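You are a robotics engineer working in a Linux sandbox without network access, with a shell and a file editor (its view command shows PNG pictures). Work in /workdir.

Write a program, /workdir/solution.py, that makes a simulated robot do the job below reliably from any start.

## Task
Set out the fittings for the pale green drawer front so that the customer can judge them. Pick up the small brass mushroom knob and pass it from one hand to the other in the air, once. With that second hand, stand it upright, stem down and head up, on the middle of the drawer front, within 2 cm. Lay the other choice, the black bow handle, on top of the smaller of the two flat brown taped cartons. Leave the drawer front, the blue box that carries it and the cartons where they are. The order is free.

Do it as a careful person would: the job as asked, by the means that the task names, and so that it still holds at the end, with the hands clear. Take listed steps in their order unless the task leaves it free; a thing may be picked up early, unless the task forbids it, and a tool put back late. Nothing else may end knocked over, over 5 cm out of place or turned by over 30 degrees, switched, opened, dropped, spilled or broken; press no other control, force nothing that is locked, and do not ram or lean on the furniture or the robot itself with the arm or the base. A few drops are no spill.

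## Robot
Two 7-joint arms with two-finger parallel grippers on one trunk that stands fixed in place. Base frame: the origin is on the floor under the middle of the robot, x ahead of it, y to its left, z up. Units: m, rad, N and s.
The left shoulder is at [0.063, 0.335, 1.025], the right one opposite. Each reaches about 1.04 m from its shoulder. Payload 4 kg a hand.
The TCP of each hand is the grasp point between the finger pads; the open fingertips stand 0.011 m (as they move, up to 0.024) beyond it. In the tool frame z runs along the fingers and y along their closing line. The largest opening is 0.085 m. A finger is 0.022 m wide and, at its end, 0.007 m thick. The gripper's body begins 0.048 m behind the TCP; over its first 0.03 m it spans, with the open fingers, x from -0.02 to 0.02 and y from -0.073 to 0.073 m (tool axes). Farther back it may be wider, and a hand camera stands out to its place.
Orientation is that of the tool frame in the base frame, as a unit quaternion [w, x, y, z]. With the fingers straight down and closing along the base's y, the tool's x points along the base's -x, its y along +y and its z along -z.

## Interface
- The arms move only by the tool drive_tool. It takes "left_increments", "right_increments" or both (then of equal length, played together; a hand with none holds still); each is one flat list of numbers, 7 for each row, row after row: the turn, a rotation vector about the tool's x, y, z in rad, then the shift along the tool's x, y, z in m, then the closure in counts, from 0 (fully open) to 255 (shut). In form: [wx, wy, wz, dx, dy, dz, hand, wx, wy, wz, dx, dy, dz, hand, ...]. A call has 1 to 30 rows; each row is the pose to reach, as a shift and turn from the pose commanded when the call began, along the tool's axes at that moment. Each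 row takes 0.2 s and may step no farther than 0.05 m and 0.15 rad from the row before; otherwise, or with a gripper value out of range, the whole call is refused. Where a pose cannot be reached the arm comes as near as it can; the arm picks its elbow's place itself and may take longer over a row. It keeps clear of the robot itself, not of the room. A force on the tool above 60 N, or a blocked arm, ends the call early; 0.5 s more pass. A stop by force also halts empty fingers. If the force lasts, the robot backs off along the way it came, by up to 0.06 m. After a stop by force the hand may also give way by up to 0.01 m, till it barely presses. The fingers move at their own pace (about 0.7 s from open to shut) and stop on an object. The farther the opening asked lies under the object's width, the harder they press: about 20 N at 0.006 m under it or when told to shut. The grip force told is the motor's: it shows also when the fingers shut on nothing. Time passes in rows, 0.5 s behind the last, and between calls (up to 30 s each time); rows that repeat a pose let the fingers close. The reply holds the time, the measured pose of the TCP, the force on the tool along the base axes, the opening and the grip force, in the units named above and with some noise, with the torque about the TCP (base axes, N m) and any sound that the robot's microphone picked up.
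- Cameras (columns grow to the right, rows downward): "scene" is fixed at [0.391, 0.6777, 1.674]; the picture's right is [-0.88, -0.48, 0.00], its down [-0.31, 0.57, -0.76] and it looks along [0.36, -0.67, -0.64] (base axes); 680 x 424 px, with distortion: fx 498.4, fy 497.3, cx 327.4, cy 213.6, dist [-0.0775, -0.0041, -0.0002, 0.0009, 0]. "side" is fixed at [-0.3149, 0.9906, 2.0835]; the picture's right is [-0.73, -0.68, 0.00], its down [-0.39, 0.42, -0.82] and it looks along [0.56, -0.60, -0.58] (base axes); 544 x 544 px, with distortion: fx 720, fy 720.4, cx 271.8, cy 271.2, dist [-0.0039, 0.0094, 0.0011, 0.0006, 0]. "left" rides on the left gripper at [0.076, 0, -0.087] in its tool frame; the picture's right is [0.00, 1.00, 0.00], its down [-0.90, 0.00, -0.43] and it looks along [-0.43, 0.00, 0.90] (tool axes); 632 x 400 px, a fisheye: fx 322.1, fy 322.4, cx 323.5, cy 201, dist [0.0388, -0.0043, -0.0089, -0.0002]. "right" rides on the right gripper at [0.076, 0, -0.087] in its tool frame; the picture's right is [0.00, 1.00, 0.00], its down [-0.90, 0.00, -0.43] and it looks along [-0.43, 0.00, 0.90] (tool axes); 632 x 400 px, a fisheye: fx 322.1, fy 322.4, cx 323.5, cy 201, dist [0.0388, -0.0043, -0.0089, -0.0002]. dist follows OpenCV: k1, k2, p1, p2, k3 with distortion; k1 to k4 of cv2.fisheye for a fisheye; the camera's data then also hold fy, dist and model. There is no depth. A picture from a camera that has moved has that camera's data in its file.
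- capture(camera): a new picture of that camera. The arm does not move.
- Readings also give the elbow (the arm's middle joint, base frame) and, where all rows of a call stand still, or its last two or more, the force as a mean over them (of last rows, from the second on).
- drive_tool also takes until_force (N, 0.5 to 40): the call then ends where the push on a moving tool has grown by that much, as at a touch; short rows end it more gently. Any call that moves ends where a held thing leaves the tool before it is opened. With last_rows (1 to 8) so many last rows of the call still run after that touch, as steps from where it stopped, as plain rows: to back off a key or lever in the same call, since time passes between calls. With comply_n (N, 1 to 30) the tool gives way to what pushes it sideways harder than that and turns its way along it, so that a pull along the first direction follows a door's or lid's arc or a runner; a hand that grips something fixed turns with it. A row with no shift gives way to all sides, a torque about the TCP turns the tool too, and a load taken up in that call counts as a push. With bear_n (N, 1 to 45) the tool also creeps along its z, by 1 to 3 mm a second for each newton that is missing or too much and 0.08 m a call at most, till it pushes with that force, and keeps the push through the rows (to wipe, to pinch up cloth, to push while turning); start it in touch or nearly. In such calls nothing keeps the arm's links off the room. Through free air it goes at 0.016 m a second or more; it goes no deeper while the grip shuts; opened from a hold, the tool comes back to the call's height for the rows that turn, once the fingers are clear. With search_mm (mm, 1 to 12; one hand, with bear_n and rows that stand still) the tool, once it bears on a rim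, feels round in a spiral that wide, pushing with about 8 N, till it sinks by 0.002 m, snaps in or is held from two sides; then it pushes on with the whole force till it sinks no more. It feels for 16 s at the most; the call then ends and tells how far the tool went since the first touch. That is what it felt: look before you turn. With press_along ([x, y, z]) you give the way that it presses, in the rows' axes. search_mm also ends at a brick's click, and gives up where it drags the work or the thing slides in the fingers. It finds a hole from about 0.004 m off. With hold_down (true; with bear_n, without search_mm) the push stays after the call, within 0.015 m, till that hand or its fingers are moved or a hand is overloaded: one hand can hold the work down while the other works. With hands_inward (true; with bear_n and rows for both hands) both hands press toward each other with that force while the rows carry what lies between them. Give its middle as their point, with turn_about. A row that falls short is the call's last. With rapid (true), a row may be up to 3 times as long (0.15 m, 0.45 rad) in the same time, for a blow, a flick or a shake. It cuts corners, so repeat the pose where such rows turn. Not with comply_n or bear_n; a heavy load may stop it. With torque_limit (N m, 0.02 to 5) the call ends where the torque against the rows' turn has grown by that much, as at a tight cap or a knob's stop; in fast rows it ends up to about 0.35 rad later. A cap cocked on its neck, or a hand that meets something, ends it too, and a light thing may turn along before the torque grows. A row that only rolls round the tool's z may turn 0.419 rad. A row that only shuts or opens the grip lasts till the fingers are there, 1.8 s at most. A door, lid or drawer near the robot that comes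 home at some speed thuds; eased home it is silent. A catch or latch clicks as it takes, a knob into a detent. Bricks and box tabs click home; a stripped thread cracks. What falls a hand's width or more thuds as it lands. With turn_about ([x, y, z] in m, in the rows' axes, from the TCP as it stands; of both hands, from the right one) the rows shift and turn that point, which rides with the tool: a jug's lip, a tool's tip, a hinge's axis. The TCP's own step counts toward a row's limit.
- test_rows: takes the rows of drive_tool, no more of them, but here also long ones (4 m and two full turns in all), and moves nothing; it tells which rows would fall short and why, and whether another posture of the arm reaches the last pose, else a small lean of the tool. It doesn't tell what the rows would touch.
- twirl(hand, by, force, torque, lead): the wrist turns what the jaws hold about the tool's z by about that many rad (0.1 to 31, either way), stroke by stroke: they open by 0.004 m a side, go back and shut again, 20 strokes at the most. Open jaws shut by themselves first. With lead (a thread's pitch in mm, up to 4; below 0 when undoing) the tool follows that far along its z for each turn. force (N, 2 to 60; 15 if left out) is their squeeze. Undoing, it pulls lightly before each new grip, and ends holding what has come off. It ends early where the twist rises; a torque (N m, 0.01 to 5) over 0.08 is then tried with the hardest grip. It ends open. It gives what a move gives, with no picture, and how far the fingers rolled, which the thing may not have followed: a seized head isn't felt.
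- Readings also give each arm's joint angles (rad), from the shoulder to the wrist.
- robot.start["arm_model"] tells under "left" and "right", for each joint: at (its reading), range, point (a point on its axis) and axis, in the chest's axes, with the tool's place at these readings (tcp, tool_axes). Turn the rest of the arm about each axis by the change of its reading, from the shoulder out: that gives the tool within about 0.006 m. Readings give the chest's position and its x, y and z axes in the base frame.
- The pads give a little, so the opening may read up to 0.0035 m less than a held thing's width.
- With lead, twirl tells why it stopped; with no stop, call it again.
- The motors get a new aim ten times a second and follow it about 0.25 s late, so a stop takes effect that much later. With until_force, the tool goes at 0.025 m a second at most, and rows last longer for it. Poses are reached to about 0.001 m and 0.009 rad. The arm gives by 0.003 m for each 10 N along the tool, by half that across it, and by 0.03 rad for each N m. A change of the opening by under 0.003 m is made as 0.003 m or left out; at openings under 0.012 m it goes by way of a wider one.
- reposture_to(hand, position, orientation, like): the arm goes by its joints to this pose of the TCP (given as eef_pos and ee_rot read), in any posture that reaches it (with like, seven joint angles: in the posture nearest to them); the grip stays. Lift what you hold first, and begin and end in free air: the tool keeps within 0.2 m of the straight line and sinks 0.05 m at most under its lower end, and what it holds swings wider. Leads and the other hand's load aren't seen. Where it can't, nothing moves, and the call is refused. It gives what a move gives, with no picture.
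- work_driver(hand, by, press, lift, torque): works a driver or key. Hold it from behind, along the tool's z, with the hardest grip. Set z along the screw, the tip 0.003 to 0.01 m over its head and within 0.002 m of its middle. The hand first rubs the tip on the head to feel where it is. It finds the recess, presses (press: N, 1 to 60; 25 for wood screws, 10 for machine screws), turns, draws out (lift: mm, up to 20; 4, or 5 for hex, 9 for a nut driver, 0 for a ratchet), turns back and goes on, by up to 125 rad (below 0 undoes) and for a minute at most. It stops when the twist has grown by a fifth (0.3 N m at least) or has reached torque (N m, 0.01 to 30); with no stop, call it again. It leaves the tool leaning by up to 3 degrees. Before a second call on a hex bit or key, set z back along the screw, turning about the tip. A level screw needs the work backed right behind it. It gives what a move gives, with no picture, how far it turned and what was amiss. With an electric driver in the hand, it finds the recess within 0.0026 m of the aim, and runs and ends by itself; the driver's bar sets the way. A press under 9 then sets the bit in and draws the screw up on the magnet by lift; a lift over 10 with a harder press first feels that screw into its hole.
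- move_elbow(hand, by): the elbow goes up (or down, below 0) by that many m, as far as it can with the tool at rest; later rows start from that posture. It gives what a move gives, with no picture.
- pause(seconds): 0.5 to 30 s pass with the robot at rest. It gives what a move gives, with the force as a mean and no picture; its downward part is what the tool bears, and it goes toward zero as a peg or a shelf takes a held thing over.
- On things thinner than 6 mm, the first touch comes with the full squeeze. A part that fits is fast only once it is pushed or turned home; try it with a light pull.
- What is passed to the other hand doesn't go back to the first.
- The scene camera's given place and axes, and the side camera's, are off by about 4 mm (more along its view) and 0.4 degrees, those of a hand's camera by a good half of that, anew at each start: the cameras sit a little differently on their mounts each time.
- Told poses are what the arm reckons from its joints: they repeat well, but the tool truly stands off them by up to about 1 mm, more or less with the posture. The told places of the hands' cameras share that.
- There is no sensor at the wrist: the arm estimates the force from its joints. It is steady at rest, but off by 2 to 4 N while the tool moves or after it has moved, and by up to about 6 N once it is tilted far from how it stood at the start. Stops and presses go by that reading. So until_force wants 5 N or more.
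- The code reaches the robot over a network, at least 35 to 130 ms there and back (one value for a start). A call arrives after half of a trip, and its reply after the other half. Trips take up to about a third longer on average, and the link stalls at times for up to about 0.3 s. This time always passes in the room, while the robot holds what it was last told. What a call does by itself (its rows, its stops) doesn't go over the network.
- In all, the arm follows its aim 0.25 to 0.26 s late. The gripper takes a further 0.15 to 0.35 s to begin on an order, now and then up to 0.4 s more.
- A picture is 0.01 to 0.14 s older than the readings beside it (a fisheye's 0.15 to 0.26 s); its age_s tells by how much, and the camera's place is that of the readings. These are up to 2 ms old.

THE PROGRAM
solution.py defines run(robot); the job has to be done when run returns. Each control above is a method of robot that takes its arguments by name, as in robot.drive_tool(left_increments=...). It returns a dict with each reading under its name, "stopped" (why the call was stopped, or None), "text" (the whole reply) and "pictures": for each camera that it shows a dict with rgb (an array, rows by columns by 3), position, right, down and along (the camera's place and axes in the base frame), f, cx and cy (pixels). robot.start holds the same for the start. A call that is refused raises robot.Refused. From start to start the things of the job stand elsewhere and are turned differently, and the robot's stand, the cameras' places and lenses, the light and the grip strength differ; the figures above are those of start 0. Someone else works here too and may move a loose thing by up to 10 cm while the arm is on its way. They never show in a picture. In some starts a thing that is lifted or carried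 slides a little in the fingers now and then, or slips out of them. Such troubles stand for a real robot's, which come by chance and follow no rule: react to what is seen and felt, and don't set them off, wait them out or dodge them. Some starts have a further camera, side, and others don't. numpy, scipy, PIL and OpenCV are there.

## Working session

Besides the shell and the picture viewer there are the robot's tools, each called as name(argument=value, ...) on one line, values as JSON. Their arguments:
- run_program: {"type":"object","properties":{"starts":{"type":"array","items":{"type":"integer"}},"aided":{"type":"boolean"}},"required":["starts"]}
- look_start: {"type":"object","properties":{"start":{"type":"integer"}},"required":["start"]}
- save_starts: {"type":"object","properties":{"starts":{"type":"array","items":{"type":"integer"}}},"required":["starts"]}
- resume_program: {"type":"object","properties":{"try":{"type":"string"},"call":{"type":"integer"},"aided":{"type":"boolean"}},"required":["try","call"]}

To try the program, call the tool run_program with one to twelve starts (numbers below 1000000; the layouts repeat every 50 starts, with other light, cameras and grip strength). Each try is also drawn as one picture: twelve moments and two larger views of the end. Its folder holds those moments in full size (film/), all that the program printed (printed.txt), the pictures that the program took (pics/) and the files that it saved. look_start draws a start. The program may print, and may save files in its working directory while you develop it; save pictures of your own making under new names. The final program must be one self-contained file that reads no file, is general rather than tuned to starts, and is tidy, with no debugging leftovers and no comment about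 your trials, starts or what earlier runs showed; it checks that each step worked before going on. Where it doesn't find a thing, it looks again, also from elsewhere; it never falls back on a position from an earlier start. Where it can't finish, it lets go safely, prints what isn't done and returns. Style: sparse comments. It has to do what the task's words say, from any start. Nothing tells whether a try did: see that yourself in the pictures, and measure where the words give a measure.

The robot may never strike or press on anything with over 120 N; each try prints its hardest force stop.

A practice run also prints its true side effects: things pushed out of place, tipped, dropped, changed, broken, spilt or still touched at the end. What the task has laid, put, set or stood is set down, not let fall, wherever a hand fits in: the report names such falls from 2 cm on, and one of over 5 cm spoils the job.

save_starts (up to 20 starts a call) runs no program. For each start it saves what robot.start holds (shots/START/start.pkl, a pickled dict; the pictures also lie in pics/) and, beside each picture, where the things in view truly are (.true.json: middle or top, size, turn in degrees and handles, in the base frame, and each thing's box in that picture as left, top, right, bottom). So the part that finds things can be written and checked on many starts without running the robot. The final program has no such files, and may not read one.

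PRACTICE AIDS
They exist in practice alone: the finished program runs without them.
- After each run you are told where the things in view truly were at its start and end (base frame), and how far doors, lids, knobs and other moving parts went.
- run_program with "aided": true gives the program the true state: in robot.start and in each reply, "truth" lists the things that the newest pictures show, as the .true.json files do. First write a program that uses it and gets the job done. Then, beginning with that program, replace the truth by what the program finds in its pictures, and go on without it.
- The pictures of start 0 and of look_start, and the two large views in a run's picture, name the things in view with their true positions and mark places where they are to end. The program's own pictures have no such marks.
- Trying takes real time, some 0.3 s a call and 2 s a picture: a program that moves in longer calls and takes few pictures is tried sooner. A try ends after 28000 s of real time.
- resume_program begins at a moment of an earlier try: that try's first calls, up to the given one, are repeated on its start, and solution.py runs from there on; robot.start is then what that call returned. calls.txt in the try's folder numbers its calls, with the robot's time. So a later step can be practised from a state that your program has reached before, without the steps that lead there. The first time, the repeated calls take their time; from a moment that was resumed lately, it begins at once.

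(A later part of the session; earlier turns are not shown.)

View /workdir/work/m1.png

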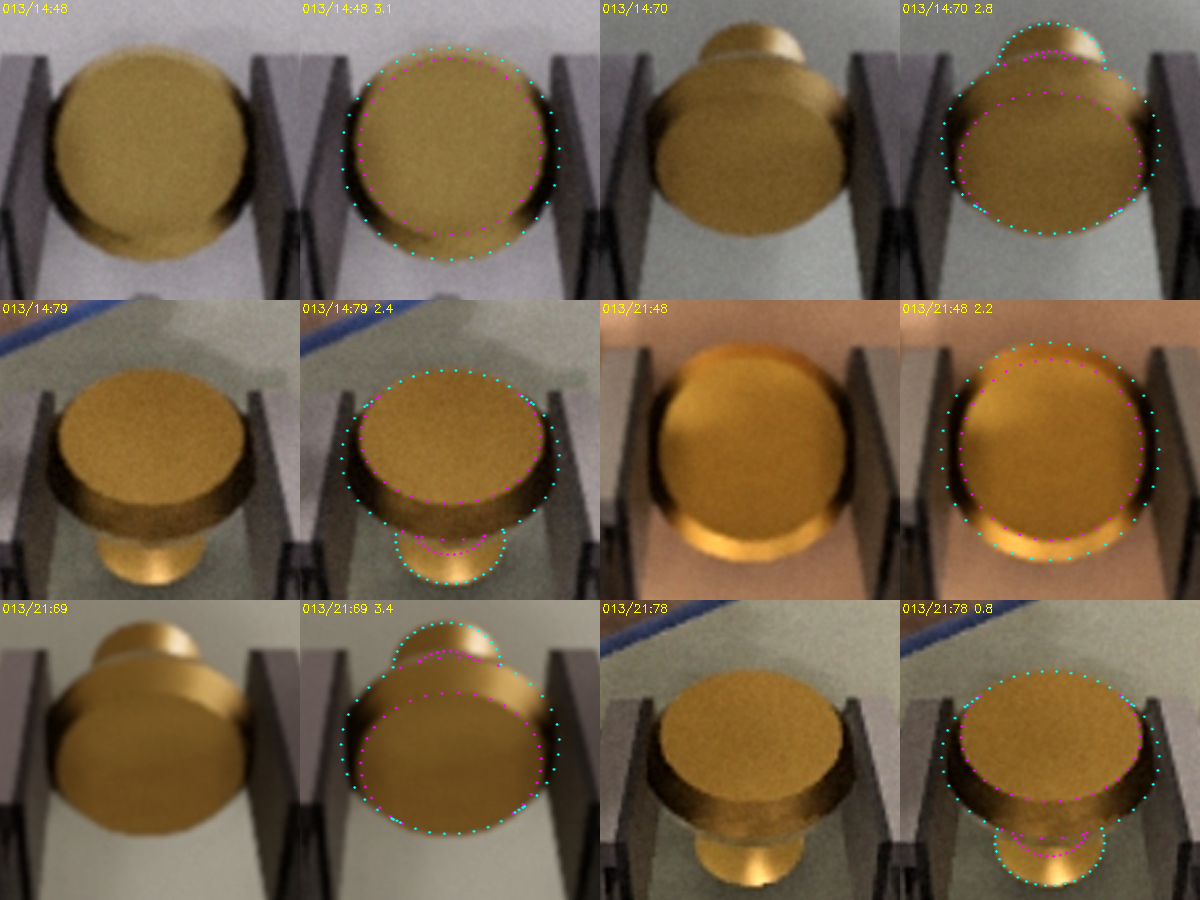

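```bash
cd /workdir; ls; ls runs | tail -20; wc -l src/*.py; cat work/build.sh
```

```text
pics
runs
shots
solution.py
src
start0
work
004_start3
005_start3
006_start12
007_start12
008_start3
009_start0
010_start1
010_start12
010_start2
010_start24
010_start29
010_start4
011_start12
012_start12
013_start14
013_start21
013_start5
014_start5
  404 src/a_geometry.py
  354 src/b_vision.py
  295 src/c_plans.py
  204 src/d_arms.py
  350 src/e_job.py
 1607 total
#!/bin/bash
cd /workdir
case $1 in
 truth) cat src/a_geometry.py src/c_plans.py src/d_arms.py src/e_job.py work/truth_eyes.py work/devlog.py > solution.py;;
 dev) cat src/a_geometry.py src/b_vision.py src/c_plans.py src/d_arms.py src/e_job.py $2 work/devlog.py > solution.py;;
 *) cat src/a_geometry.py src/b_vision.py src/c_plans.py src/d_arms.py src/e_job.py > solution.py;;
esac
python3 -c "import ast;ast.parse(open('solution.py').read())" && wc -l solution.py
```

```bash
cd /workdir; cat src/a_geometry.py; cat src/b_vision.py
```

```text
"""Lays the bow handle on the small carton, passes the brass knob from hand to
hand and stands it on the middle of the drawer front.

The knob is too small for two slanted grips at once. So the first hand takes it
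along its axis (if that is out of reach, after standing it on a nearer spot) and
the second hand takes the head crosswise, from the side.
"""
from collections import namedtuple
from functools import lru_cache
from heapq import heappop, heappush
from itertools import cycle, product

import cv2
import numpy as np
from scipy.sparse.csgraph import dijkstra
from scipy.spatial.distance import cdist
from scipy.spatial.transform import Rotation

HANDS = ("left", "right")
X, Y, UP = np.eye(3)

# Sizes of the things and heights of their tops, in m.
FRONT_SIZE, FRONT_TOP = (0.300, 0.140), 1.067
SMALL_SIZE, SMALL_TOP = (0.262, 0.580), 0.975
LARGE_SIZE, LARGE_TOP = (0.310, 0.660), 0.920
COUNTER_TOP, OVEN_TOP = 0.870, 0.768
BAR_LENGTH, BAR_WIDTH, BAR_HEIGHT, POST_LENGTH = 0.150, 0.009, 0.012, 0.023
# The knob's outline as (radius, height), from the middle of the head's rim.
KNOB_OUTLINE = np.array([(0, 4), (12.8, 4), (15.9, 0), (6.1, -10), (6.1, -18), (9, -22), (0, -22)]) / 1000
KNOB_WIDTH, KNOB_HEIGHT = 0.031, 0.022
LYING_SLOPE = np.radians(17.5)

WRIST_BACK = 0.3095
UPPER_ARM, FOREARM = 0.4208, 0.3143
MAX_REACH, MAX_BEND = 0.731, 1.97
CAMERA_AT = np.array([0.076, 0.0, -0.087])

Pose = namedtuple("Pose", "p R")
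Knob = namedtuple("Knob", "head axis")
Handle = namedtuple("Handle", "bar along posts")


class Setback(Exception):
    """A step did not work; it may be tried again."""


def unit(v):
    return v / np.linalg.norm(v, axis=-1, keepdims=True)


def turn(axis, angle):
    x, y, z = axis
    k = np.array([[0, -z, y], [z, 0, -x], [-y, x, 0]])
    return np.eye(3) + np.sin(angle) * k + (1 - np.cos(angle)) * k @ k


def turn_between(a, b):
    """The least rotation that takes direction a to direction b."""
    normal = np.cross(a, b)
    if np.linalg.norm(normal) < 1e-9:
        return np.eye(3) if a @ b > 0 else turn(Y, np.pi)
    return turn(unit(normal), np.arctan2(np.linalg.norm(normal), a @ b))


def rotvec(R):
    return Rotation.from_matrix(R).as_rotvec()


def heading(v):
    return np.arctan2(v[1], v[0])


def wrapped(angle, period=2 * np.pi):
    return (angle + period / 2) % period - period / 2


def level(angle):
    return np.array([np.cos(angle), np.sin(angle), 0.0])


def degrees(*angles):
    return np.radians(angles)


def aim(azimuth, dip, roll=0.0):
    """Tool axes with the fingers along a compass angle and dip, camera on top."""
    z = level(azimuth) * np.cos(dip) - UP * np.sin(dip)
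    y = level(azimuth - np.pi / 2)
    return np.stack([np.cross(y, z), y, z], 1) @ turn(UP, roll)


def pose_at(point, R, in_tool):
    """The pose that brings a point of the tool frame to a point in the room."""
    return Pose(point - R @ in_tool, R)


def shifted(pose, by):
    return Pose(pose.p + by, pose.R)


def backed(pose, by):
    return shifted(pose, -by * pose.R[:, 2])


def blend(a, b, shares):
    turns = Rotation.from_rotvec(np.outer(shares, rotvec(a.R.T @ b.R))).as_matrix()
    return [Pose(a.p + share * (b.p - a.p), a.R @ R) for share, R in zip(shares, turns)]


def apart(a, b):
    return np.linalg.norm(a.p - b.p), np.linalg.norm(rotvec(a.R.T @ b.R))


def way(poses, step):
    """Steps along straight lines through the poses, without the first."""
    steps = []
    for a, b in zip(poses, poses[1:]):
        distance, angle = apart(a, b)
        n = int(np.ceil(max(distance / step, angle / min(0.12, 6 * step)) - 1e-6))
        steps += blend(a, b, np.arange(1, n + 1) / n) if n else []
    return steps or [poses[-1]]


def box_points(x, y, z, spacing):
    axes = [np.linspace(a, b, max(2, int(np.ceil(abs(b - a) / spacing)) + 1)) for a, b in (x, y, z)]
    grid = np.stack(np.meshgrid(*axes), -1).reshape(-1, 3)
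    return grid[np.any((grid == grid.min(0)) | (grid == grid.max(0)), 1)]


def ring_points(outline, n=24):
    a = np.arange(n) * 2 * np.pi / n
    return np.array([(r * np.cos(t), r * np.sin(t), z) for r, z in outline for t in a])


def fingertip(width):
    return np.sqrt(0.0575 ** 2 - (width / 2 - 0.0057) ** 2) - 0.034


def link_points(a, b, half_x):
    """A finger link between two joints given as (y, z)."""
    side = unit(np.array([b[1] - a[1], a[0] - b[0]])) * 0.006
    end = unit(np.subtract(b, a)) * 0.005
    line = np.linspace(a, b, 2 + int(np.linalg.norm(np.subtract(b, a)) / 0.008))
    rim = np.vstack([line + side, line - side, a - end, b + end])
    return np.array([(x, *yz) for x in (-half_x, 0, half_x) for yz in rim])


def finger_parts(width):
    """Convex parts of the two fingers as points in the tool frame, the pads first."""
    half, tip = width / 2, fingertip(width)
    joint = np.array([half + 0.0075, tip - 0.0445])
    outer, pivot = joint + (0.018, -0.0065), np.array([0.0132, -0.0785])
    crank = np.array([0.0306, -0.0845]) + 0.0318 * level(heading(joint - pivot) - 1.0)[:2]
    parts = [np.vstack([box_points((-0.011, 0.011), (half, half + 0.007), (tip - 0.037, tip), 0.008),
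                        box_points((-0.007, 0.007), (half + 0.008, half + 0.013), (tip - 0.037, tip - 0.007), 0.01)]),
             link_points(joint, outer, 0.014), link_points(outer, crank, 0.014),
             link_points(pivot, (joint + pivot) / 2, 0.0195), link_points((joint + pivot) / 2, joint, 0.016)]
    return [part * (1, side, 1) for part in parts for side in (1, -1)]


@lru_cache(None)
def hand_points(width):
    """Points on the finger pads and on the rest of the hand, in the tool frame."""
    fingers = finger_parts(width)
    body = [box_points((-0.02, 0.02), (-0.04, 0.04), (-0.1, -0.07), 0.02),
            box_points((-0.014, 0.014), (-0.015, 0.015), (-0.07, -0.052), 0.015),
            box_points((-0.055, -0.035), (-0.018, 0.018), (-0.124, -0.086), 0.01),
            box_points((0.06, 0.099), (-0.018, 0.018), (-0.123, -0.086), 0.02),
            box_points((0.04, 0.081), (-0.047, 0.047), (-0.186, -0.134), 0.026),
            ring_points([(0.039, z) for z in np.arange(-0.26, -0.099, 0.02)], 12),
            ring_points([(0.05, z) for z in (-0.28, -0.31, -0.34)], 10)]
    return np.vstack(fingers[:2]), np.vstack(fingers[2:] + body)


def knob_frame(knob):
    return Pose(knob.head, turn_between(UP, knob.axis))


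def knob_points(knob, n=12):
    return knob.head + ring_points(KNOB_OUTLINE[[1, 2, 5]], n) @ knob_frame(knob).R.T


def rest_height(axis):
    """How high the middle of the head's rim is when the knob touches a level top."""
    return -knob_points(Knob(np.zeros(3), axis), n=36)[:, 2].min()


def knob_in_tool(knob, pose):
    return Knob(pose.R.T @ (knob.head - pose.p), pose.R.T @ knob.axis)


def knob_in_room(held, pose):
    return Knob(pose.p + pose.R @ held.head, pose.R @ held.axis)


def is_lying(knob):
    return abs(knob.axis[2]) < 0.7


def handle_frame(handle):
    return Pose(handle.bar, np.stack([handle.along, handle.posts, np.cross(handle.along, handle.posts)], 1))


def handle_points(handle):
    shape = box_points((-BAR_LENGTH / 2, BAR_LENGTH / 2), (-BAR_WIDTH / 2, BAR_WIDTH / 2 + POST_LENGTH),
                       (-BAR_HEIGHT / 2, BAR_HEIGHT / 2), 0.03)
    return handle.bar + shape @ handle_frame(handle).R.T


class Slab:
    """A level box, given by the middle of its top."""

    def __init__(self, top, yaw, size, height, rounding=0.0):
        self.top, self.yaw, self.size, self.height = np.array(top, float), yaw, np.array(size), height
        self.R, self.rounding = turn(UP, yaw), rounding

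    def at(self, u, v, z=None):
        p = self.top + self.R @ (u, v, 0.0)
        return p if z is None else np.array([p[0], p[1], z])

    def grid(self, pitch, margin=0.0):
        """Rows of points that cover the top."""
        us, vs = (np.arange(-half, half, pitch) for half in self.size / 2 + margin)
        return self.top + us[:, None, None] * self.R[:, 0] + vs[:, None] * self.R[:, 1]

    def local(self, points):
        return (points - self.top) @ self.R

    def inset(self, points):
        """How far inside the outline the points are, seen from above."""
        return (self.size / 2 - abs(self.local(points)[..., :2])).min(-1)

    def distance(self, points):
        half = np.r_[self.size, self.height] / 2
        d = abs(self.local(points) + UP * half[2]) - half + self.rounding
        return np.linalg.norm(np.maximum(d, 0), axis=-1) + np.minimum(d.max(-1), 0) - self.rounding

    def hides(self, eye, points):
        """Whether the box stands between an eye and the points."""
        half = np.r_[self.size, self.height] / 2 - self.rounding / 3
        start = self.local(eye) + UP * self.height / 2
        sight = (points - eye) @ self.R + 1e-12
        a, b = (-half - start) / sight, (half - start) / sight
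        enter, leave = np.minimum(a, b).max(-1), np.maximum(a, b).min(-1)
        return (0 < enter) & (enter < leave) & (enter < 0.995)


class Room:
    """The kitchen unit, placed by the drawer front: u runs to the wall, v to the left."""

    def __init__(self, front):
        self.set_front(front)
        at, self.yaw = front.at, front.yaw
        self.small = Slab(at(0.038, 0.017, SMALL_TOP), self.yaw, SMALL_SIZE, 0.055)
        self.large = Slab(at(-0.002, 0.053, LARGE_TOP), self.yaw + 0.03, LARGE_SIZE, 0.05)
        self.counter = Slab(at(-0.11, -0.57, COUNTER_TOP), self.yaw, (0.62, 0.72), COUNTER_TOP)
        self.oven = Slab(at(-0.1, 0.075, OVEN_TOP), self.yaw, (0.59, 0.57), OVEN_TOP)
        self.fixed = [Slab(at(u, v, z), self.yaw, size, height) for u, v, z, size, height in (
            (-0.43, 0.075, COUNTER_TOP, (0.07, 0.57), 0.87),  # the oven's front
            (-0.11, 0.8, COUNTER_TOP, (0.62, 0.88), 0.87),  # the open cabinet beside it
            (0.44, 0, 2.5, (0.5, 4), 2.5), (0, -1.2, 2.5, (4, 0.5), 2.5),  # walls
            (0.02, 0.4, 2.5, (0.4, 1.9), 1.0), (0.09, -0.8, 1.3, (0.23, 0.33), 0.06))]  # wall cabinets, pipes
        self.loose = {}

    def set_front(self, front):
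        self.front = front
        self.box = Slab(front.at(0.02, 0, 1.049), front.yaw, (0.138, 0.21), 0.1, rounding=0.018)

    def tops(self):
        return [self.front, self.small, self.large, self.counter, self.oven]

    def blocks(self):
        """What may hide a thing on a top."""
        return [self.front, self.box, self.small, self.large, self.counter, self.fixed[0]]

    def solids(self):
        return self.tops() + [self.box] + self.fixed + list(self.loose.values())

    def height_under(self, points):
        return np.max([top.top[2] * ((top.inset(points) > 0) & (top.top[2] < points[..., 2] + 0.005)) for top in self.tops()], 0)

    def hazard(self, points, radius):
        """How bad it would be to lose a thing at these points: it falls far, or onto an edge."""
        heights = np.array([self.height_under(points + radius * level(self.yaw + a)) for a in degrees(45, 135, 225, 315)])
        return points[..., 2] - heights.min(0) + np.ptp(heights, axis=0)

    def distance(self, points, most=0.06):
        """The least distance of a set of points from the room."""
        middle = points.mean(0)
        radius = np.linalg.norm(points - middle, axis=1).max()
        near = [s for s in self.solids() if s.distance(middle) < radius + most]
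        return min([s.distance(points).min() for s in near] + [most])

    def gap(self, pose, width, load=None):
        """Clearance of a hand; the pads and what they hold may come closer than the rest."""
        pads, rest = hand_points(width)
        if load is not None:
            pads = np.vstack([pads, load])
        return min(self.distance(pose.p + pads @ pose.R.T) + 0.005, self.distance(pose.p + rest @ pose.R.T))

    def free_radius(self, top, points):
        """How far points on a top are from its edges and from what stands on or over it."""
        others = [s for s in (*self.tops(), self.box, *self.loose.values()) if s.top[2] > top.top[2] + 1e-3]
        flat = [np.linalg.norm(np.maximum(abs(s.local(points)[..., :2]) - s.size / 2, 0), axis=-1) for s in others]
        return np.min([top.inset(points)] + flat, 0)

    def spots(self, top, spacing=0.02):
        us, vs = (np.arange(-s / 2 + 0.01, s / 2, spacing) for s in top.size)
        points = np.array([top.at(u, v) for u in us for v in vs])
        return points, self.free_radius(top, points)


class Chain:
    """Kinematics of one arm."""

    EASY = np.array([0, 0.4, 0, 1.4, 0, 0.8, 0])

    def __init__(self, start, hand):
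        model = start["arm_model"][hand]
        chest, axes = np.array(start["chest position"]), np.array(start["chest axes"])
        self.zero = np.array(model["at"])
        self.low, self.high = np.array(model["range"]).T
        self.points = chest + np.array(model["point"]) @ axes
        self.axes = unit(np.array(model["axis"]) @ axes)
        self.tool = Pose(chest + np.array(model["tcp"]) @ axes, (np.array(model["tool_axes"]) @ axes).T)
        self.shoulder = self.points[1]

    def forward(self, q):
        R, t, points, axes = np.eye(3), np.zeros(3), [], []
        for point, axis, angle in zip(self.points, self.axes, q - self.zero):
            points.append(R @ point + t)
            axes.append(R @ axis)
            S = turn(axis, angle)
            t, R = t + R @ (point - S @ point), R @ S
        return Pose(R @ self.tool.p + t, R @ self.tool.R), np.array(points), np.array(axes)

    def track(self, q, goal, rounds, elbow_up=False):
        """The least joint motion towards a pose, as the arm itself makes it, and what is left."""
        for _ in range(rounds + 1):
            pose, points, axes = self.forward(q)
            error = np.r_[goal.p - pose.p, 0.3 * rotvec(goal.R @ pose.R.T)]
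            if np.linalg.norm(error) < 3e-4 and not elbow_up:
                break
            J = np.vstack([np.cross(axes, pose.p - points).T, 0.3 * axes.T])
            inverse = J.T @ np.linalg.inv(J @ J.T + 1e-4 * np.eye(6))
            step = inverse @ error
            if elbow_up:
                pull = -q * (0, 0, 0.3, 0, 0.06, 0, 0.03)
                step += pull - inverse @ (J @ pull)
            q = np.clip(q + step / max(1, abs(step).max() / 0.3), self.low + 0.03, self.high - 0.03)
        return q, np.linalg.norm(error)

    def posture(self, goal):
        """An elbow-up posture for a pose, or None."""
        seed = self.EASY.copy()
        seed[0] = heading(self.wrist(goal) - self.shoulder) * np.sign(self.axes[0, 2])
        q, error = self.track(self.track(seed, goal, 25, elbow_up=True)[0], goal, 30)
        return q if error < 1e-3 else None

    def wrist(self, pose):
        return pose.p - WRIST_BACK * pose.R[:, 2]

    def stretch(self, pose):
        return np.linalg.norm(self.wrist(pose) - self.shoulder)

    def forearm(self, pose):
        """The direction of the forearm with the elbow up."""
        reach = self.wrist(pose) - self.shoulder
        length = min(np.linalg.norm(reach), UPPER_ARM + FOREARM)
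< truncated lines 370-482 >
... return np.sign((np.cross(steps, outward) * (points - eye)).sum(-1))


def joined(contours):
    return Contour(*map(np.concatenate, zip(*contours)))


def box_contour(frame, half, eye, spacing):
    """The edges of a box that face an eye."""
    eye_in_box, edges = frame.R.T @ (eye - frame.p), []
    for a, b, c in ((0, 1, 2), (1, 2, 0), (2, 0, 1)):
        n = max(1, round(2 * half[a] / spacing))
        for signs in product((-1, 1), repeat=2):
            outward = np.zeros(3)
            outward[[b, c]] = signs
            facing = (eye_in_box * outward > half).sum()
            if facing:
                steps = np.tile(frame.R[:, a] * 2 * half[a] / n, (n, 1))
                points = frame.p + frame.R @ (outward * half) + steps * (np.arange(n) - (n - 1) / 2)[:, None]
                edges.append((points, steps, outline_sides(points, steps, frame.R @ outward, eye) * (facing == 1)))
    return joined(edges)


def knob_contour(frame, eye, n=36):
    """The knob's circles and flanks that an eye sees."""
    eye = frame.R.T @ (eye - frame.p)
    rings = ring_points(KNOB_OUTLINE, n).reshape(-1, n, 3)
    flanks, around = np.diff(rings, axis=0), np.cross(UP, ring_points([(2 * np.pi / n, 0)], n))
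    normals = unit(np.cross(flanks, around))
    facing = ((eye - rings[:-1]) * normals).sum(-1) > 0
    parts = []
    for k in range(1, len(rings) - 1):
        before, after = facing[k - 1], facing[k]
        seen = before | after if normals[k - 1, 0] @ flanks[k, 0] < 0 else before & after
        parts.append((rings[k][seen], around[seen] * KNOB_OUTLINE[k, 0], (normals[k - 1] + normals[k])[seen], (before != after)[seen]))
        turns = after & ~(np.roll(after, 1) & np.roll(after, -1))
        for share in (0.17, 0.5, 0.83):
            parts.append(((rings[k] + share * flanks[k])[turns], flanks[k][turns] / 3, normals[k][turns], turns[turns]))
    points, steps, outward, is_outline = joined_rows(parts)
    seen = np.ones(len(points), bool)
    for radius, height in KNOB_OUTLINE[[2, 5]]:
        share = (height - points[:, 2]) / (eye[2] - points[:, 2] + 1e-9)
        within = np.linalg.norm((points + share[:, None] * (eye - points))[:, :2], axis=1) < radius - 0.0002
        seen &= ~(within & (share > 1e-6))
        is_outline &= ~within
    sides = outline_sides(points, steps, outward, eye) * is_outline
    return Contour(frame.p + points[seen] @ frame.R.T, steps[seen] @ frame.R.T, sides[seen])


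def joined_rows(parts):
    return map(np.concatenate, zip(*parts))


def settle(view, edges, shape, frame, moves, rounds=7, shrink=0.6):
    """Moves a shape by ever smaller steps till its contour lies on the edges in the picture.

    Each row of moves is a shift and a turn in which, and by about which, the frame may be off.
    """
    for scale in shrink ** np.arange(rounds):
        contour = shape(frame, view.eye)
        steps = scale * SCATTER[:, :len(moves)] @ moves
        turns = Rotation.from_rotvec(steps[:, 3:]).as_matrix()
        moved = frame.p + steps[:, None, :3] + (contour.points - frame.p) @ turns.transpose(0, 2, 1)
        blur = view.pixels(0.2 * scale * np.linalg.norm(moves[:, :3], axis=1).max(), frame.p)
        support, lengths = view.support(edges(np.sqrt(2) ** round(2 * np.log2(blur)) if blur > 0.5 else 0), contour, moved)
        best = steps[np.argsort(support @ lengths)[-3:]].mean(0)
        frame = Pose(frame.p + best[:3], Rotation.from_rotvec(best[3:]).as_matrix() @ frame.R)
    return frame


def level_moves(shift, spin=0.0):
    return np.array([(shift, 0, 0, 0, 0, 0), (0, shift, 0, 0, 0, 0), (0, 0, 0, 0, 0, spin)])[:3 if spin else 2]


def merit(view, edges, contour, solids=()):
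    """The mean support of the part of a contour that is in sight, and that part's share and length in pixels."""
    support, lengths = view.support(edges(0), contour)
    seen = lengths * view.sees(contour.points, solids)
    return support[0] @ seen / (seen.sum() + 1e-9), seen.sum() / lengths.sum(), seen.sum()


def bar_kernel(size, angle, pitch, offset=0.0):
    """A filter that averages over a turned rectangle, which may be offset sideways."""
    n = int(np.hypot(size[0] / 2, size[1] / 2 + abs(offset)) / pitch) + 1
    u, v = np.mgrid[-n:n + 1, -n:n + 1] * pitch
    inside = (np.clip((size[0] / 2 - abs(u * np.cos(angle) + v * np.sin(angle))) / pitch + 0.5, 0, 1)
              * np.clip((size[1] / 2 - abs(v * np.cos(angle) - u * np.sin(angle) - offset)) / pitch + 0.5, 0, 1))
    return np.float32(inside / inside.sum())


def peaks(image, least, apart):
    """The cells that top all others near them, the highest first."""
    cells = np.argwhere((image > least) & (image == cv2.dilate(image, np.ones((2 * apart + 1,) * 2))))
    return sorted(map(tuple, cells), key=lambda cell: -image[cell])


def slab_contour(slab):
    half = np.r_[slab.size, slab.height] / 2
    return lambda frame, eye: box_contour(Pose(frame.p - half[2] * UP, frame.R), half, eye, 0.008)


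def fit_slab(view, slab, tone, solids=(), span=0.015):
    """A level box fitted near where it is thought to be, and the evidence for it."""
    edges, shape = view.edges(tone), slab_contour(slab)
    frame = settle(view, edges, shape, Pose(slab.top, slab.R), level_moves(span, 2 * span / slab.size.max()))
    support, share, length = merit(view, edges, shape(frame, view.eye), solids)
    return Slab(frame.p, heading(frame.R[:, 0]), slab.size, slab.height), support, share, length


def spot_front(view, pitch=0.005):
    """The greenest rectangle of the drawer front's size, at its height."""
    points = Slab((0.6, 0, FRONT_TOP), 0, (1.4, 2.2), 0).grid(pitch)
    green = np.clip(view.tones["green"] - np.median(view.tones["green"]), -0.1, 0.1)
    green, (length, width) = view.sample(green * view.open, points), FRONT_SIZE
    angles, fits = np.radians(np.arange(-90, 90, 6)), []
    for angle in angles:
        inside, around = (cv2.filter2D(green, -1, bar_kernel((length + rim, width + rim), angle, pitch)) for rim in (0, 0.05))
        fits.append(inside - around + 0.2 * inside)
    k, *cell = np.unravel_index(np.argmax(fits), np.shape(fits))
    return Slab(points[tuple(cell)], angles[k], FRONT_SIZE, 0.018)


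def find_front(views):
    """The drawer front as the view with the most evidence shows it, or None."""
    fits = [fit_slab(view, spot_front(view), "green") for view in views]
    fits = [(support * length, slab) for slab, support, share, length in fits if support > 0.6 and share > 0.4]
    if not fits:
        return None
    slab = max(fits, key=lambda fit: fit[0])[1]
    away = heading(slab.top)
    return Slab(slab.top, away + wrapped(slab.yaw - away, np.pi), slab.size, slab.height)


def measured(view, slab, tone, solids=(), least=0.6):
    """A box where a view shows it; unchanged if the view shows too little of it."""
    fitted, support, share, _ = fit_slab(view, slab, tone, solids)
    return fitted if support > least and share > 0.5 else slab


def handle_contour(frame, eye):
    half = np.array([BAR_LENGTH, BAR_WIDTH, BAR_HEIGHT]) / 2 - 0.0007
    post = np.array([0.005, POST_LENGTH / 2, half[2]])
    boxes = [(np.zeros(3), half)] + [(np.array([end * (half[0] - post[0]), half[1] + post[1], 0]), post) for end in (-1, 1)]
    points, steps, sides = joined(box_contour(Pose(frame.p + frame.R @ at, frame.R), size, eye, 0.004) for at, size in boxes)
    local = abs((points - frame.p) @ frame.R - half[1] * Y)
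    at_post = local[:, 0] > half[0] - 2 * post[0] - 1e-4
    outline = (sides != 0) & ~(at_post & (local[:, 1] < 1e-4))
    return Contour(points[outline], (steps * np.where(at_post, 2.5, 1)[:, None])[outline], sides[outline])


def handle_seeds(view, room, pitch=0.003):
    """Places and directions of thin dark bars on the tops, the clearest first."""
    angles, found = np.radians(np.arange(0, 180, 5)), []
    for top in room.tops():
        points = top.grid(pitch, 0.03) + UP * BAR_HEIGHT / 2
        seen = np.float32(view.sees(points, room.blocks()))
        if seen.sum() < 400:
            continue
        dark = view.sample(view.tones["black"], points)
        dark = np.minimum(cv2.morphologyEx(dark, cv2.MORPH_TOPHAT, np.ones((9, 9))), 0.7) * seen
        fits = np.array([cv2.filter2D(dark, -1, bar_kernel((BAR_LENGTH, 0.008), angle, pitch))
                         - np.maximum(*(cv2.filter2D(dark, -1, bar_kernel((0.1, 0.006), angle, pitch, side)) for side in (-0.016, 0.016)))
                         for angle in angles])
        found += [(fits[:, i, j].max(), points[i, j], top.yaw + angles[fits[:, i, j].argmax()]) for i, j in peaks(fits.max(0), 0.15, 10)]
    return [Pose(point, turn(UP, angle + half_turn)) for _, point, angle in sorted(found, key=lambda f: -f[0])[:4] for half_turn in (0, np.pi)]


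def knob_seeds(view, room, pitch=0.0025):
    """Yellow spots on the tops that are no wider than the knob, the clearest first."""
    disc, found = cv2.getStructuringElement(cv2.MORPH_ELLIPSE, (17, 17)), []
    for top in room.tops():
        points = top.grid(pitch, 0.01) + 0.015 * UP
        spots = cv2.morphologyEx(view.sample(view.tones["yellow"], points), cv2.MORPH_TOPHAT, disc)
        spots = cv2.GaussianBlur(np.float32(spots * view.sees(points, room.blocks())), (0, 0), 0.007 / pitch)
        found += [(spots[cell], points[cell] - 0.015 * UP) for cell in peaks(spots, 0.07, 8)]
    return [point for _, point in sorted(found, key=lambda f: -f[0])[:4]]


def best_fit(view, shape, tone, seeds, solids=()):
    """Settles a shape from each (frame, moves) seed; the fit with the most evidence as (frame, support, share)."""
    edges = view.edges(tone)

    def rated(frame, moves):
        support, share, length = merit(view, edges, shape(frame, view.eye), solids)
        return (support - 0.35) * length, frame, moves, support, share

    rough = sorted((rated(settle(view, edges, shape, frame, moves, 3), moves) for frame, moves in seeds), key=lambda fit: -fit[0])
    fine = [rated(settle(view, edges, shape, frame, 0.4 * moves, 6), moves) for _, frame, moves, _, _ in rough[:4]]
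    _, frame, _, support, share = max(fine, key=lambda fit: fit[0], default=(0, None, 0, 0, 0))
    return frame, support, share


def resting_knobs(ground):
    """Seeds for the ways in which the knob can rest on a point."""
    lying = [level(a) * np.cos(LYING_SLOPE) + UP * np.sin(LYING_SLOPE) for a in np.radians(np.arange(0, 360, 45))]
    return [(Pose(ground + UP * rest_height(axis) + 0.005 * axis * (1, 1, 0), turn_between(UP, axis)),
             level_moves(0.009, 0.5 * (abs(axis[2]) < 0.7))) for axis in (UP, -UP, *lying)]


def yellowness(view, knob):
    points = knob.head + 0.7 * (knob_points(knob) - knob.head)
    return np.percentile(view.sample(view.tones["yellow"] * view.open, points[None]), 80)


def spot_knob(view, room, guess=None):
    """The knob at rest, near a guess if there is one; None if it isn't seen."""
    if guess is None:
        seeds = [seed for ground in knob_seeds(view, room) for seed in resting_knobs(ground)]
    else:
        seeds = [(knob_frame(guess), level_moves(0.008, 0.3 * is_lying(guess)))]
        if view.sees(knob_points(guess), room.blocks()).mean() > 0.8:
            seeds += resting_knobs(guess.head - UP * rest_height(guess.axis))
    frame, support, share = best_fit(view, knob_contour, "yellow", seeds, room.blocks())
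    view.last = support, share
    if share < 0.4:
        return None
    knob = Knob(frame.p, frame.R[:, 2])
    return knob if support > (0.55 if yellowness(view, knob) > 0.45 else 0.72) else None


def spot_held_knob(view, guess):
    """The knob between the pads, in the tool frame; it may have slid and rolled there."""
    sight = unit(guess.head - CAMERA_AT)
    across = np.cross(Y, sight)
    moves = np.zeros((6, 6))
    moves[:3, :3] = np.array([0.003 * across, 0.004 * sight, 0.001 * Y]) @ view.pose.R.T
    moves[3:, 3:] = np.diag([0.08, 0.25, 0.08]) @ view.pose.R.T

    def fit(rolls, moves):
        knobs = [Knob(guess.head + slide * across, turn(Y, roll) @ guess.axis)
                 for slide in (-0.009, -0.0045, 0, 0.0045, 0.009) for roll in rolls]
        return best_fit(view, knob_contour, "yellow", [(knob_frame(knob_in_room(k, view.pose)), moves) for k in knobs])

    slid, rolled = fit([0], moves[:3]), fit([-0.5, 0, 0.5], moves)
    frame, support, _ = rolled if rolled[1] > slid[1] + 0.08 else slid
    view.last = slid[1], rolled[1]
    return knob_in_tool(Knob(frame.p, frame.R[:, 2]), view.pose) if support > 0.6 else None


def spot_handle(view, room, guess=None):
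    """The handle lying flat, near a guess if there is one; None if it isn't seen."""
    frames = handle_seeds(view, room) if guess is None else [handle_frame(guess)]
    frame, support, share = best_fit(view, handle_contour, "black", [(f, level_moves(0.012, 0.08)) for f in frames], room.blocks())
    view.last = support, share
    clear = support > 0.9 and share > 0.65 if guess is None else support > 0.7 and share > 0.3
    return Handle(frame.p, frame.R[:, 0], frame.R[:, 1]) if clear else None


class Eyes:
    """Knows the cameras, and how far those of the hands sit off their told places."""

    # Edges of a pad, in mm from the middle of its tip, and whether the picture gets darker or lighter across them.
    PAD_EDGES = (((11, 7, -33.6), (11, 7, -11.1), -1), ((11, 1.75, -33.6), (11, 1.75, -4.1), 1),
                 ((11, 2.75, -35.6), (11, 6, -35.6), -1), ((11, 2.75, -1.1), (11, 5, -1.1), 0),
                 ((-8, 0, 1.4), (8, 0, 1.4), 0), ((-10.05, 0, -32.6), (-10.05, 0, -4.1), 0))

    def __init__(self, start, arms):
        self.fixed = [camera for camera in start["pictures"] if camera not in HANDS]
        self.mounts = {arm.hand: self.mount(View(start["pictures"][arm.hand]), arm.pose, arm.width) for arm in arms}

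    def mount(self, view, pose, width):
        """The camera's place in the tool frame that puts the pads where it sees them."""
        tip = np.array([0, width / 2, fingertip(width)])
        lines = np.array([(tip + np.linspace(a, b, 8) / 1000) * (1, side, 1) for side in (1, -1) for a, b, _ in self.PAD_EDGES])
        signs = np.repeat([side * sign for side in (1, -1) for _, _, sign in self.PAD_EDGES], 8)
        lines = pose.p + lines @ pose.R.T
        across = unit(np.gradient(view.project(lines), axis=1)).reshape(-1, 2)[:, ::-1] * (-1, 1)
        slope = np.dstack(np.gradient(view.log.mean(2))[::-1])
        error = np.zeros(3)
        for span, n in ((0.008, 23), (0.001, 7), (0.0003, 5)):
            shifts = error + np.array(list(product(np.linspace(-span, span, n), repeat=3)))
            g = (view.sample(slope, lines.reshape(-1, 3) - (shifts @ pose.R.T)[:, None]) * across).sum(-1)
            error = shifts[((np.sqrt(abs(g) + 0.01) - 0.1) * np.where(signs, signs * np.sign(g), 1)).sum(1).argmax()]
        return Pose(pose.R.T @ (view.eye - pose.p) + error, pose.R.T @ view.axes)

    def hand_view(self, picture, arm):
        return View(picture, arm, self.mounts[arm.hand])
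```

```bash
cd /workdir; sed -n 365,404p src/a_geometry.py; sed -n 1,82p src/b_vision.py
```

```text
    def forearm(self, pose):
        """The direction of the forearm with the elbow up."""
        reach = self.wrist(pose) - self.shoulder
        length = min(np.linalg.norm(reach), UPPER_ARM + FOREARM)
        out = reach / length
        cosine = (FOREARM ** 2 + length ** 2 - UPPER_ARM ** 2) / (2 * FOREARM * length)
        return cosine * out - np.sqrt(max(0, 1 - cosine ** 2)) * unit(UP - out * out[2])

    def bend(self, pose):
        return np.arccos(np.clip(self.forearm(pose) @ pose.R[:, 2], -1, 1))

    def reaches(self, pose):
        return 0.3 < self.stretch(pose) < MAX_REACH and self.bend(pose) < MAX_BEND

    def within_reach(self, pose):
        """The pose itself or, if it is too far, one that leans or lies nearer to the shoulder."""
        for _ in range(15):
            excess = max((self.stretch(pose) - MAX_REACH) / WRIST_BACK, (self.bend(pose) - MAX_BEND) / 2)
            if excess < 5e-4:
                break
            out = unit(pose.p - self.shoulder)
            if pose.R[2, 2] < -0.85 or pose.R[:, 2] @ out < 0.3:
                pose = Pose(pose.p, turn(unit(np.cross(pose.R[:, 2], out)), min(0.1, excess)) @ pose.R)
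            else:
                pose = shifted(pose, -excess * WRIST_BACK * level(heading(out)))
        return pose

    def strain(self, pose):
        """A cost for an arm that is nearly straight or tightly folded."""
        s = self.stretch(pose)
        return max(0, s - 0.7) / 0.03 + max(0, 0.45 - s) / 0.045

    def bearing(self, point):
        return heading(point - self.shoulder)

    def links(self, q):
        """Points on the middle line of the upper arm and the forearm."""
        points = self.forward(q)[1]
        return np.vstack([np.linspace(points[2], points[3], 4), np.linspace(points[3], points[5], 7)])


# Seeing

Contour = namedtuple("Contour", "points steps sides")
SLOPE_FLOOR = {"green": 0.02, "yellow": 0.04, "brown": 0.02, "black": 0.08}
SCATTER = np.vstack([np.zeros(6), np.random.default_rng(0).uniform(-1, 1, (255, 6))])


class View:
    """A picture with its camera; that of a hand also knows where the hand is."""

    def __init__(self, picture, arm=None, mount=None):
        self.eye = np.array(picture["position"], float)
        self.axes = np.stack([picture[name] for name in ("right", "down", "along")], 1)
        self.focal, self.centre = np.array([picture["f"], picture["fy"]]), np.array([picture["cx"], picture["cy"]])
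        self.dist, self.fisheye = picture["dist"], picture["model"] == "fisheye"
        self.log = cv2.GaussianBlur(np.log(picture["rgb"].astype(np.float32) + 6), (0, 0), 0.7)
        self.open = np.ones(self.log.shape[:2], np.float32)
        if arm is not None:
            self.pose = pose = arm.pose
            self.eye, self.axes = pose.p + pose.R @ mount.p, pose.R @ mount.R
            for part in finger_parts(arm.width):
                corners = np.rint(self.project(pose.p + part @ pose.R.T)).astype(np.int32)
                cv2.fillConvexPoly(self.open, cv2.convexHull(corners), 0)
        self.open = cv2.erode(self.open, np.ones((5, 5)), borderValue=0)
        red, green, blue = cv2.split(self.log)
        self.tones = {"green": green - np.maximum(red, blue), "yellow": green - blue, "brown": red - green,
                      "black": -red - np.maximum(red - blue, 0)}

    def project(self, points):
        x, y, z = np.moveaxis((points - self.eye) @ self.axes, -1, 0)
        k = self.dist
        if self.fisheye:
            r = np.hypot(x, y) + 1e-9
            t = np.minimum(np.arctan2(r, z), 1.4)
            scale = t * np.polyval([k[3], k[2], k[1], k[0], 1], t * t) / r
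            return np.stack([x * scale, y * scale], -1) * self.focal + self.centre
        z = np.maximum(z, np.hypot(x, y) / 1.3 + 1e-9)
        x, y = x / z, y / z
        r2 = x * x + y * y
        scale = np.polyval([k[4], k[1], k[0], 1], r2) + 2 * (k[2] * y + k[3] * x)
        return np.stack([x * scale + k[3] * r2, y * scale + k[2] * r2], -1) * self.focal + self.centre

    def sample(self, image, points):
        """An image's values at rows of points in the room; zero outside it."""
        return cv2.remap(image, self.project(points).astype(np.float32), None, cv2.INTER_LINEAR)

    def pixels(self, length, at):
        return length * self.focal[0] / np.linalg.norm(at - self.eye)

    def sees(self, points, solids=()):
        seen = self.sample(self.open, np.atleast_2d(points)[None] if points.ndim < 3 else points) > 0.5
        for solid in solids:
            seen &= ~solid.hides(self.eye, points)
        return seen.reshape(points.shape[:-1])

    def edges(self, tone):
        """For each pixel its edge's direction as a doubled angle and the slope of a tone, at any blur."""
        gx, gy = (cv2.Sobel(self.log, -1, *order) / 8 for order in ((1, 0), (0, 1)))
        turned = np.dstack([(gx * gx - gy * gy).mean(2), (2 * gx * gy).mean(2)])
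        strength = np.linalg.norm(turned, axis=2, keepdims=True) ** 0.5
        slope = np.dstack([cv2.Sobel(self.tones[tone], -1, *order) / 8 for order in ((1, 0), (0, 1))])
        slope /= np.linalg.norm(slope, axis=2, keepdims=True) + SLOPE_FLOOR[tone]
        sharp = np.dstack([turned / (strength * (strength + 0.04) + 1e-9), slope]) * self.open[..., None]
        return lru_cache(None)(lambda blur: cv2.GaussianBlur(sharp, (0, 0), blur) if blur else sharp)

    def support(self, edges, contour, moved=None):
        """How well each point of a contour, or of moved copies of it, lies on an edge; and its length in pixels."""
        along = self.project(contour.points + contour.steps / 2) - self.project(contour.points - contour.steps / 2)
        lengths = np.linalg.norm(along, axis=-1) + 1e-9
        x, y = along[:, 1] / lengths, -along[:, 0] / lengths
        wanted = np.stack([x * x - y * y, 2 * x * y, x * contour.sides, y * contour.sides], -1)
        return (self.sample(edges, contour.points[None] if moved is None else moved) * wanted).sum(-1), lengths


def outline_sides(points, steps, outward, eye):
    return np.sign((np.cross(steps, outward) * (points - eye)).sum(-1))


def joined(contours):
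    return Contour(*map(np.concatenate, zip(*contours)))
```

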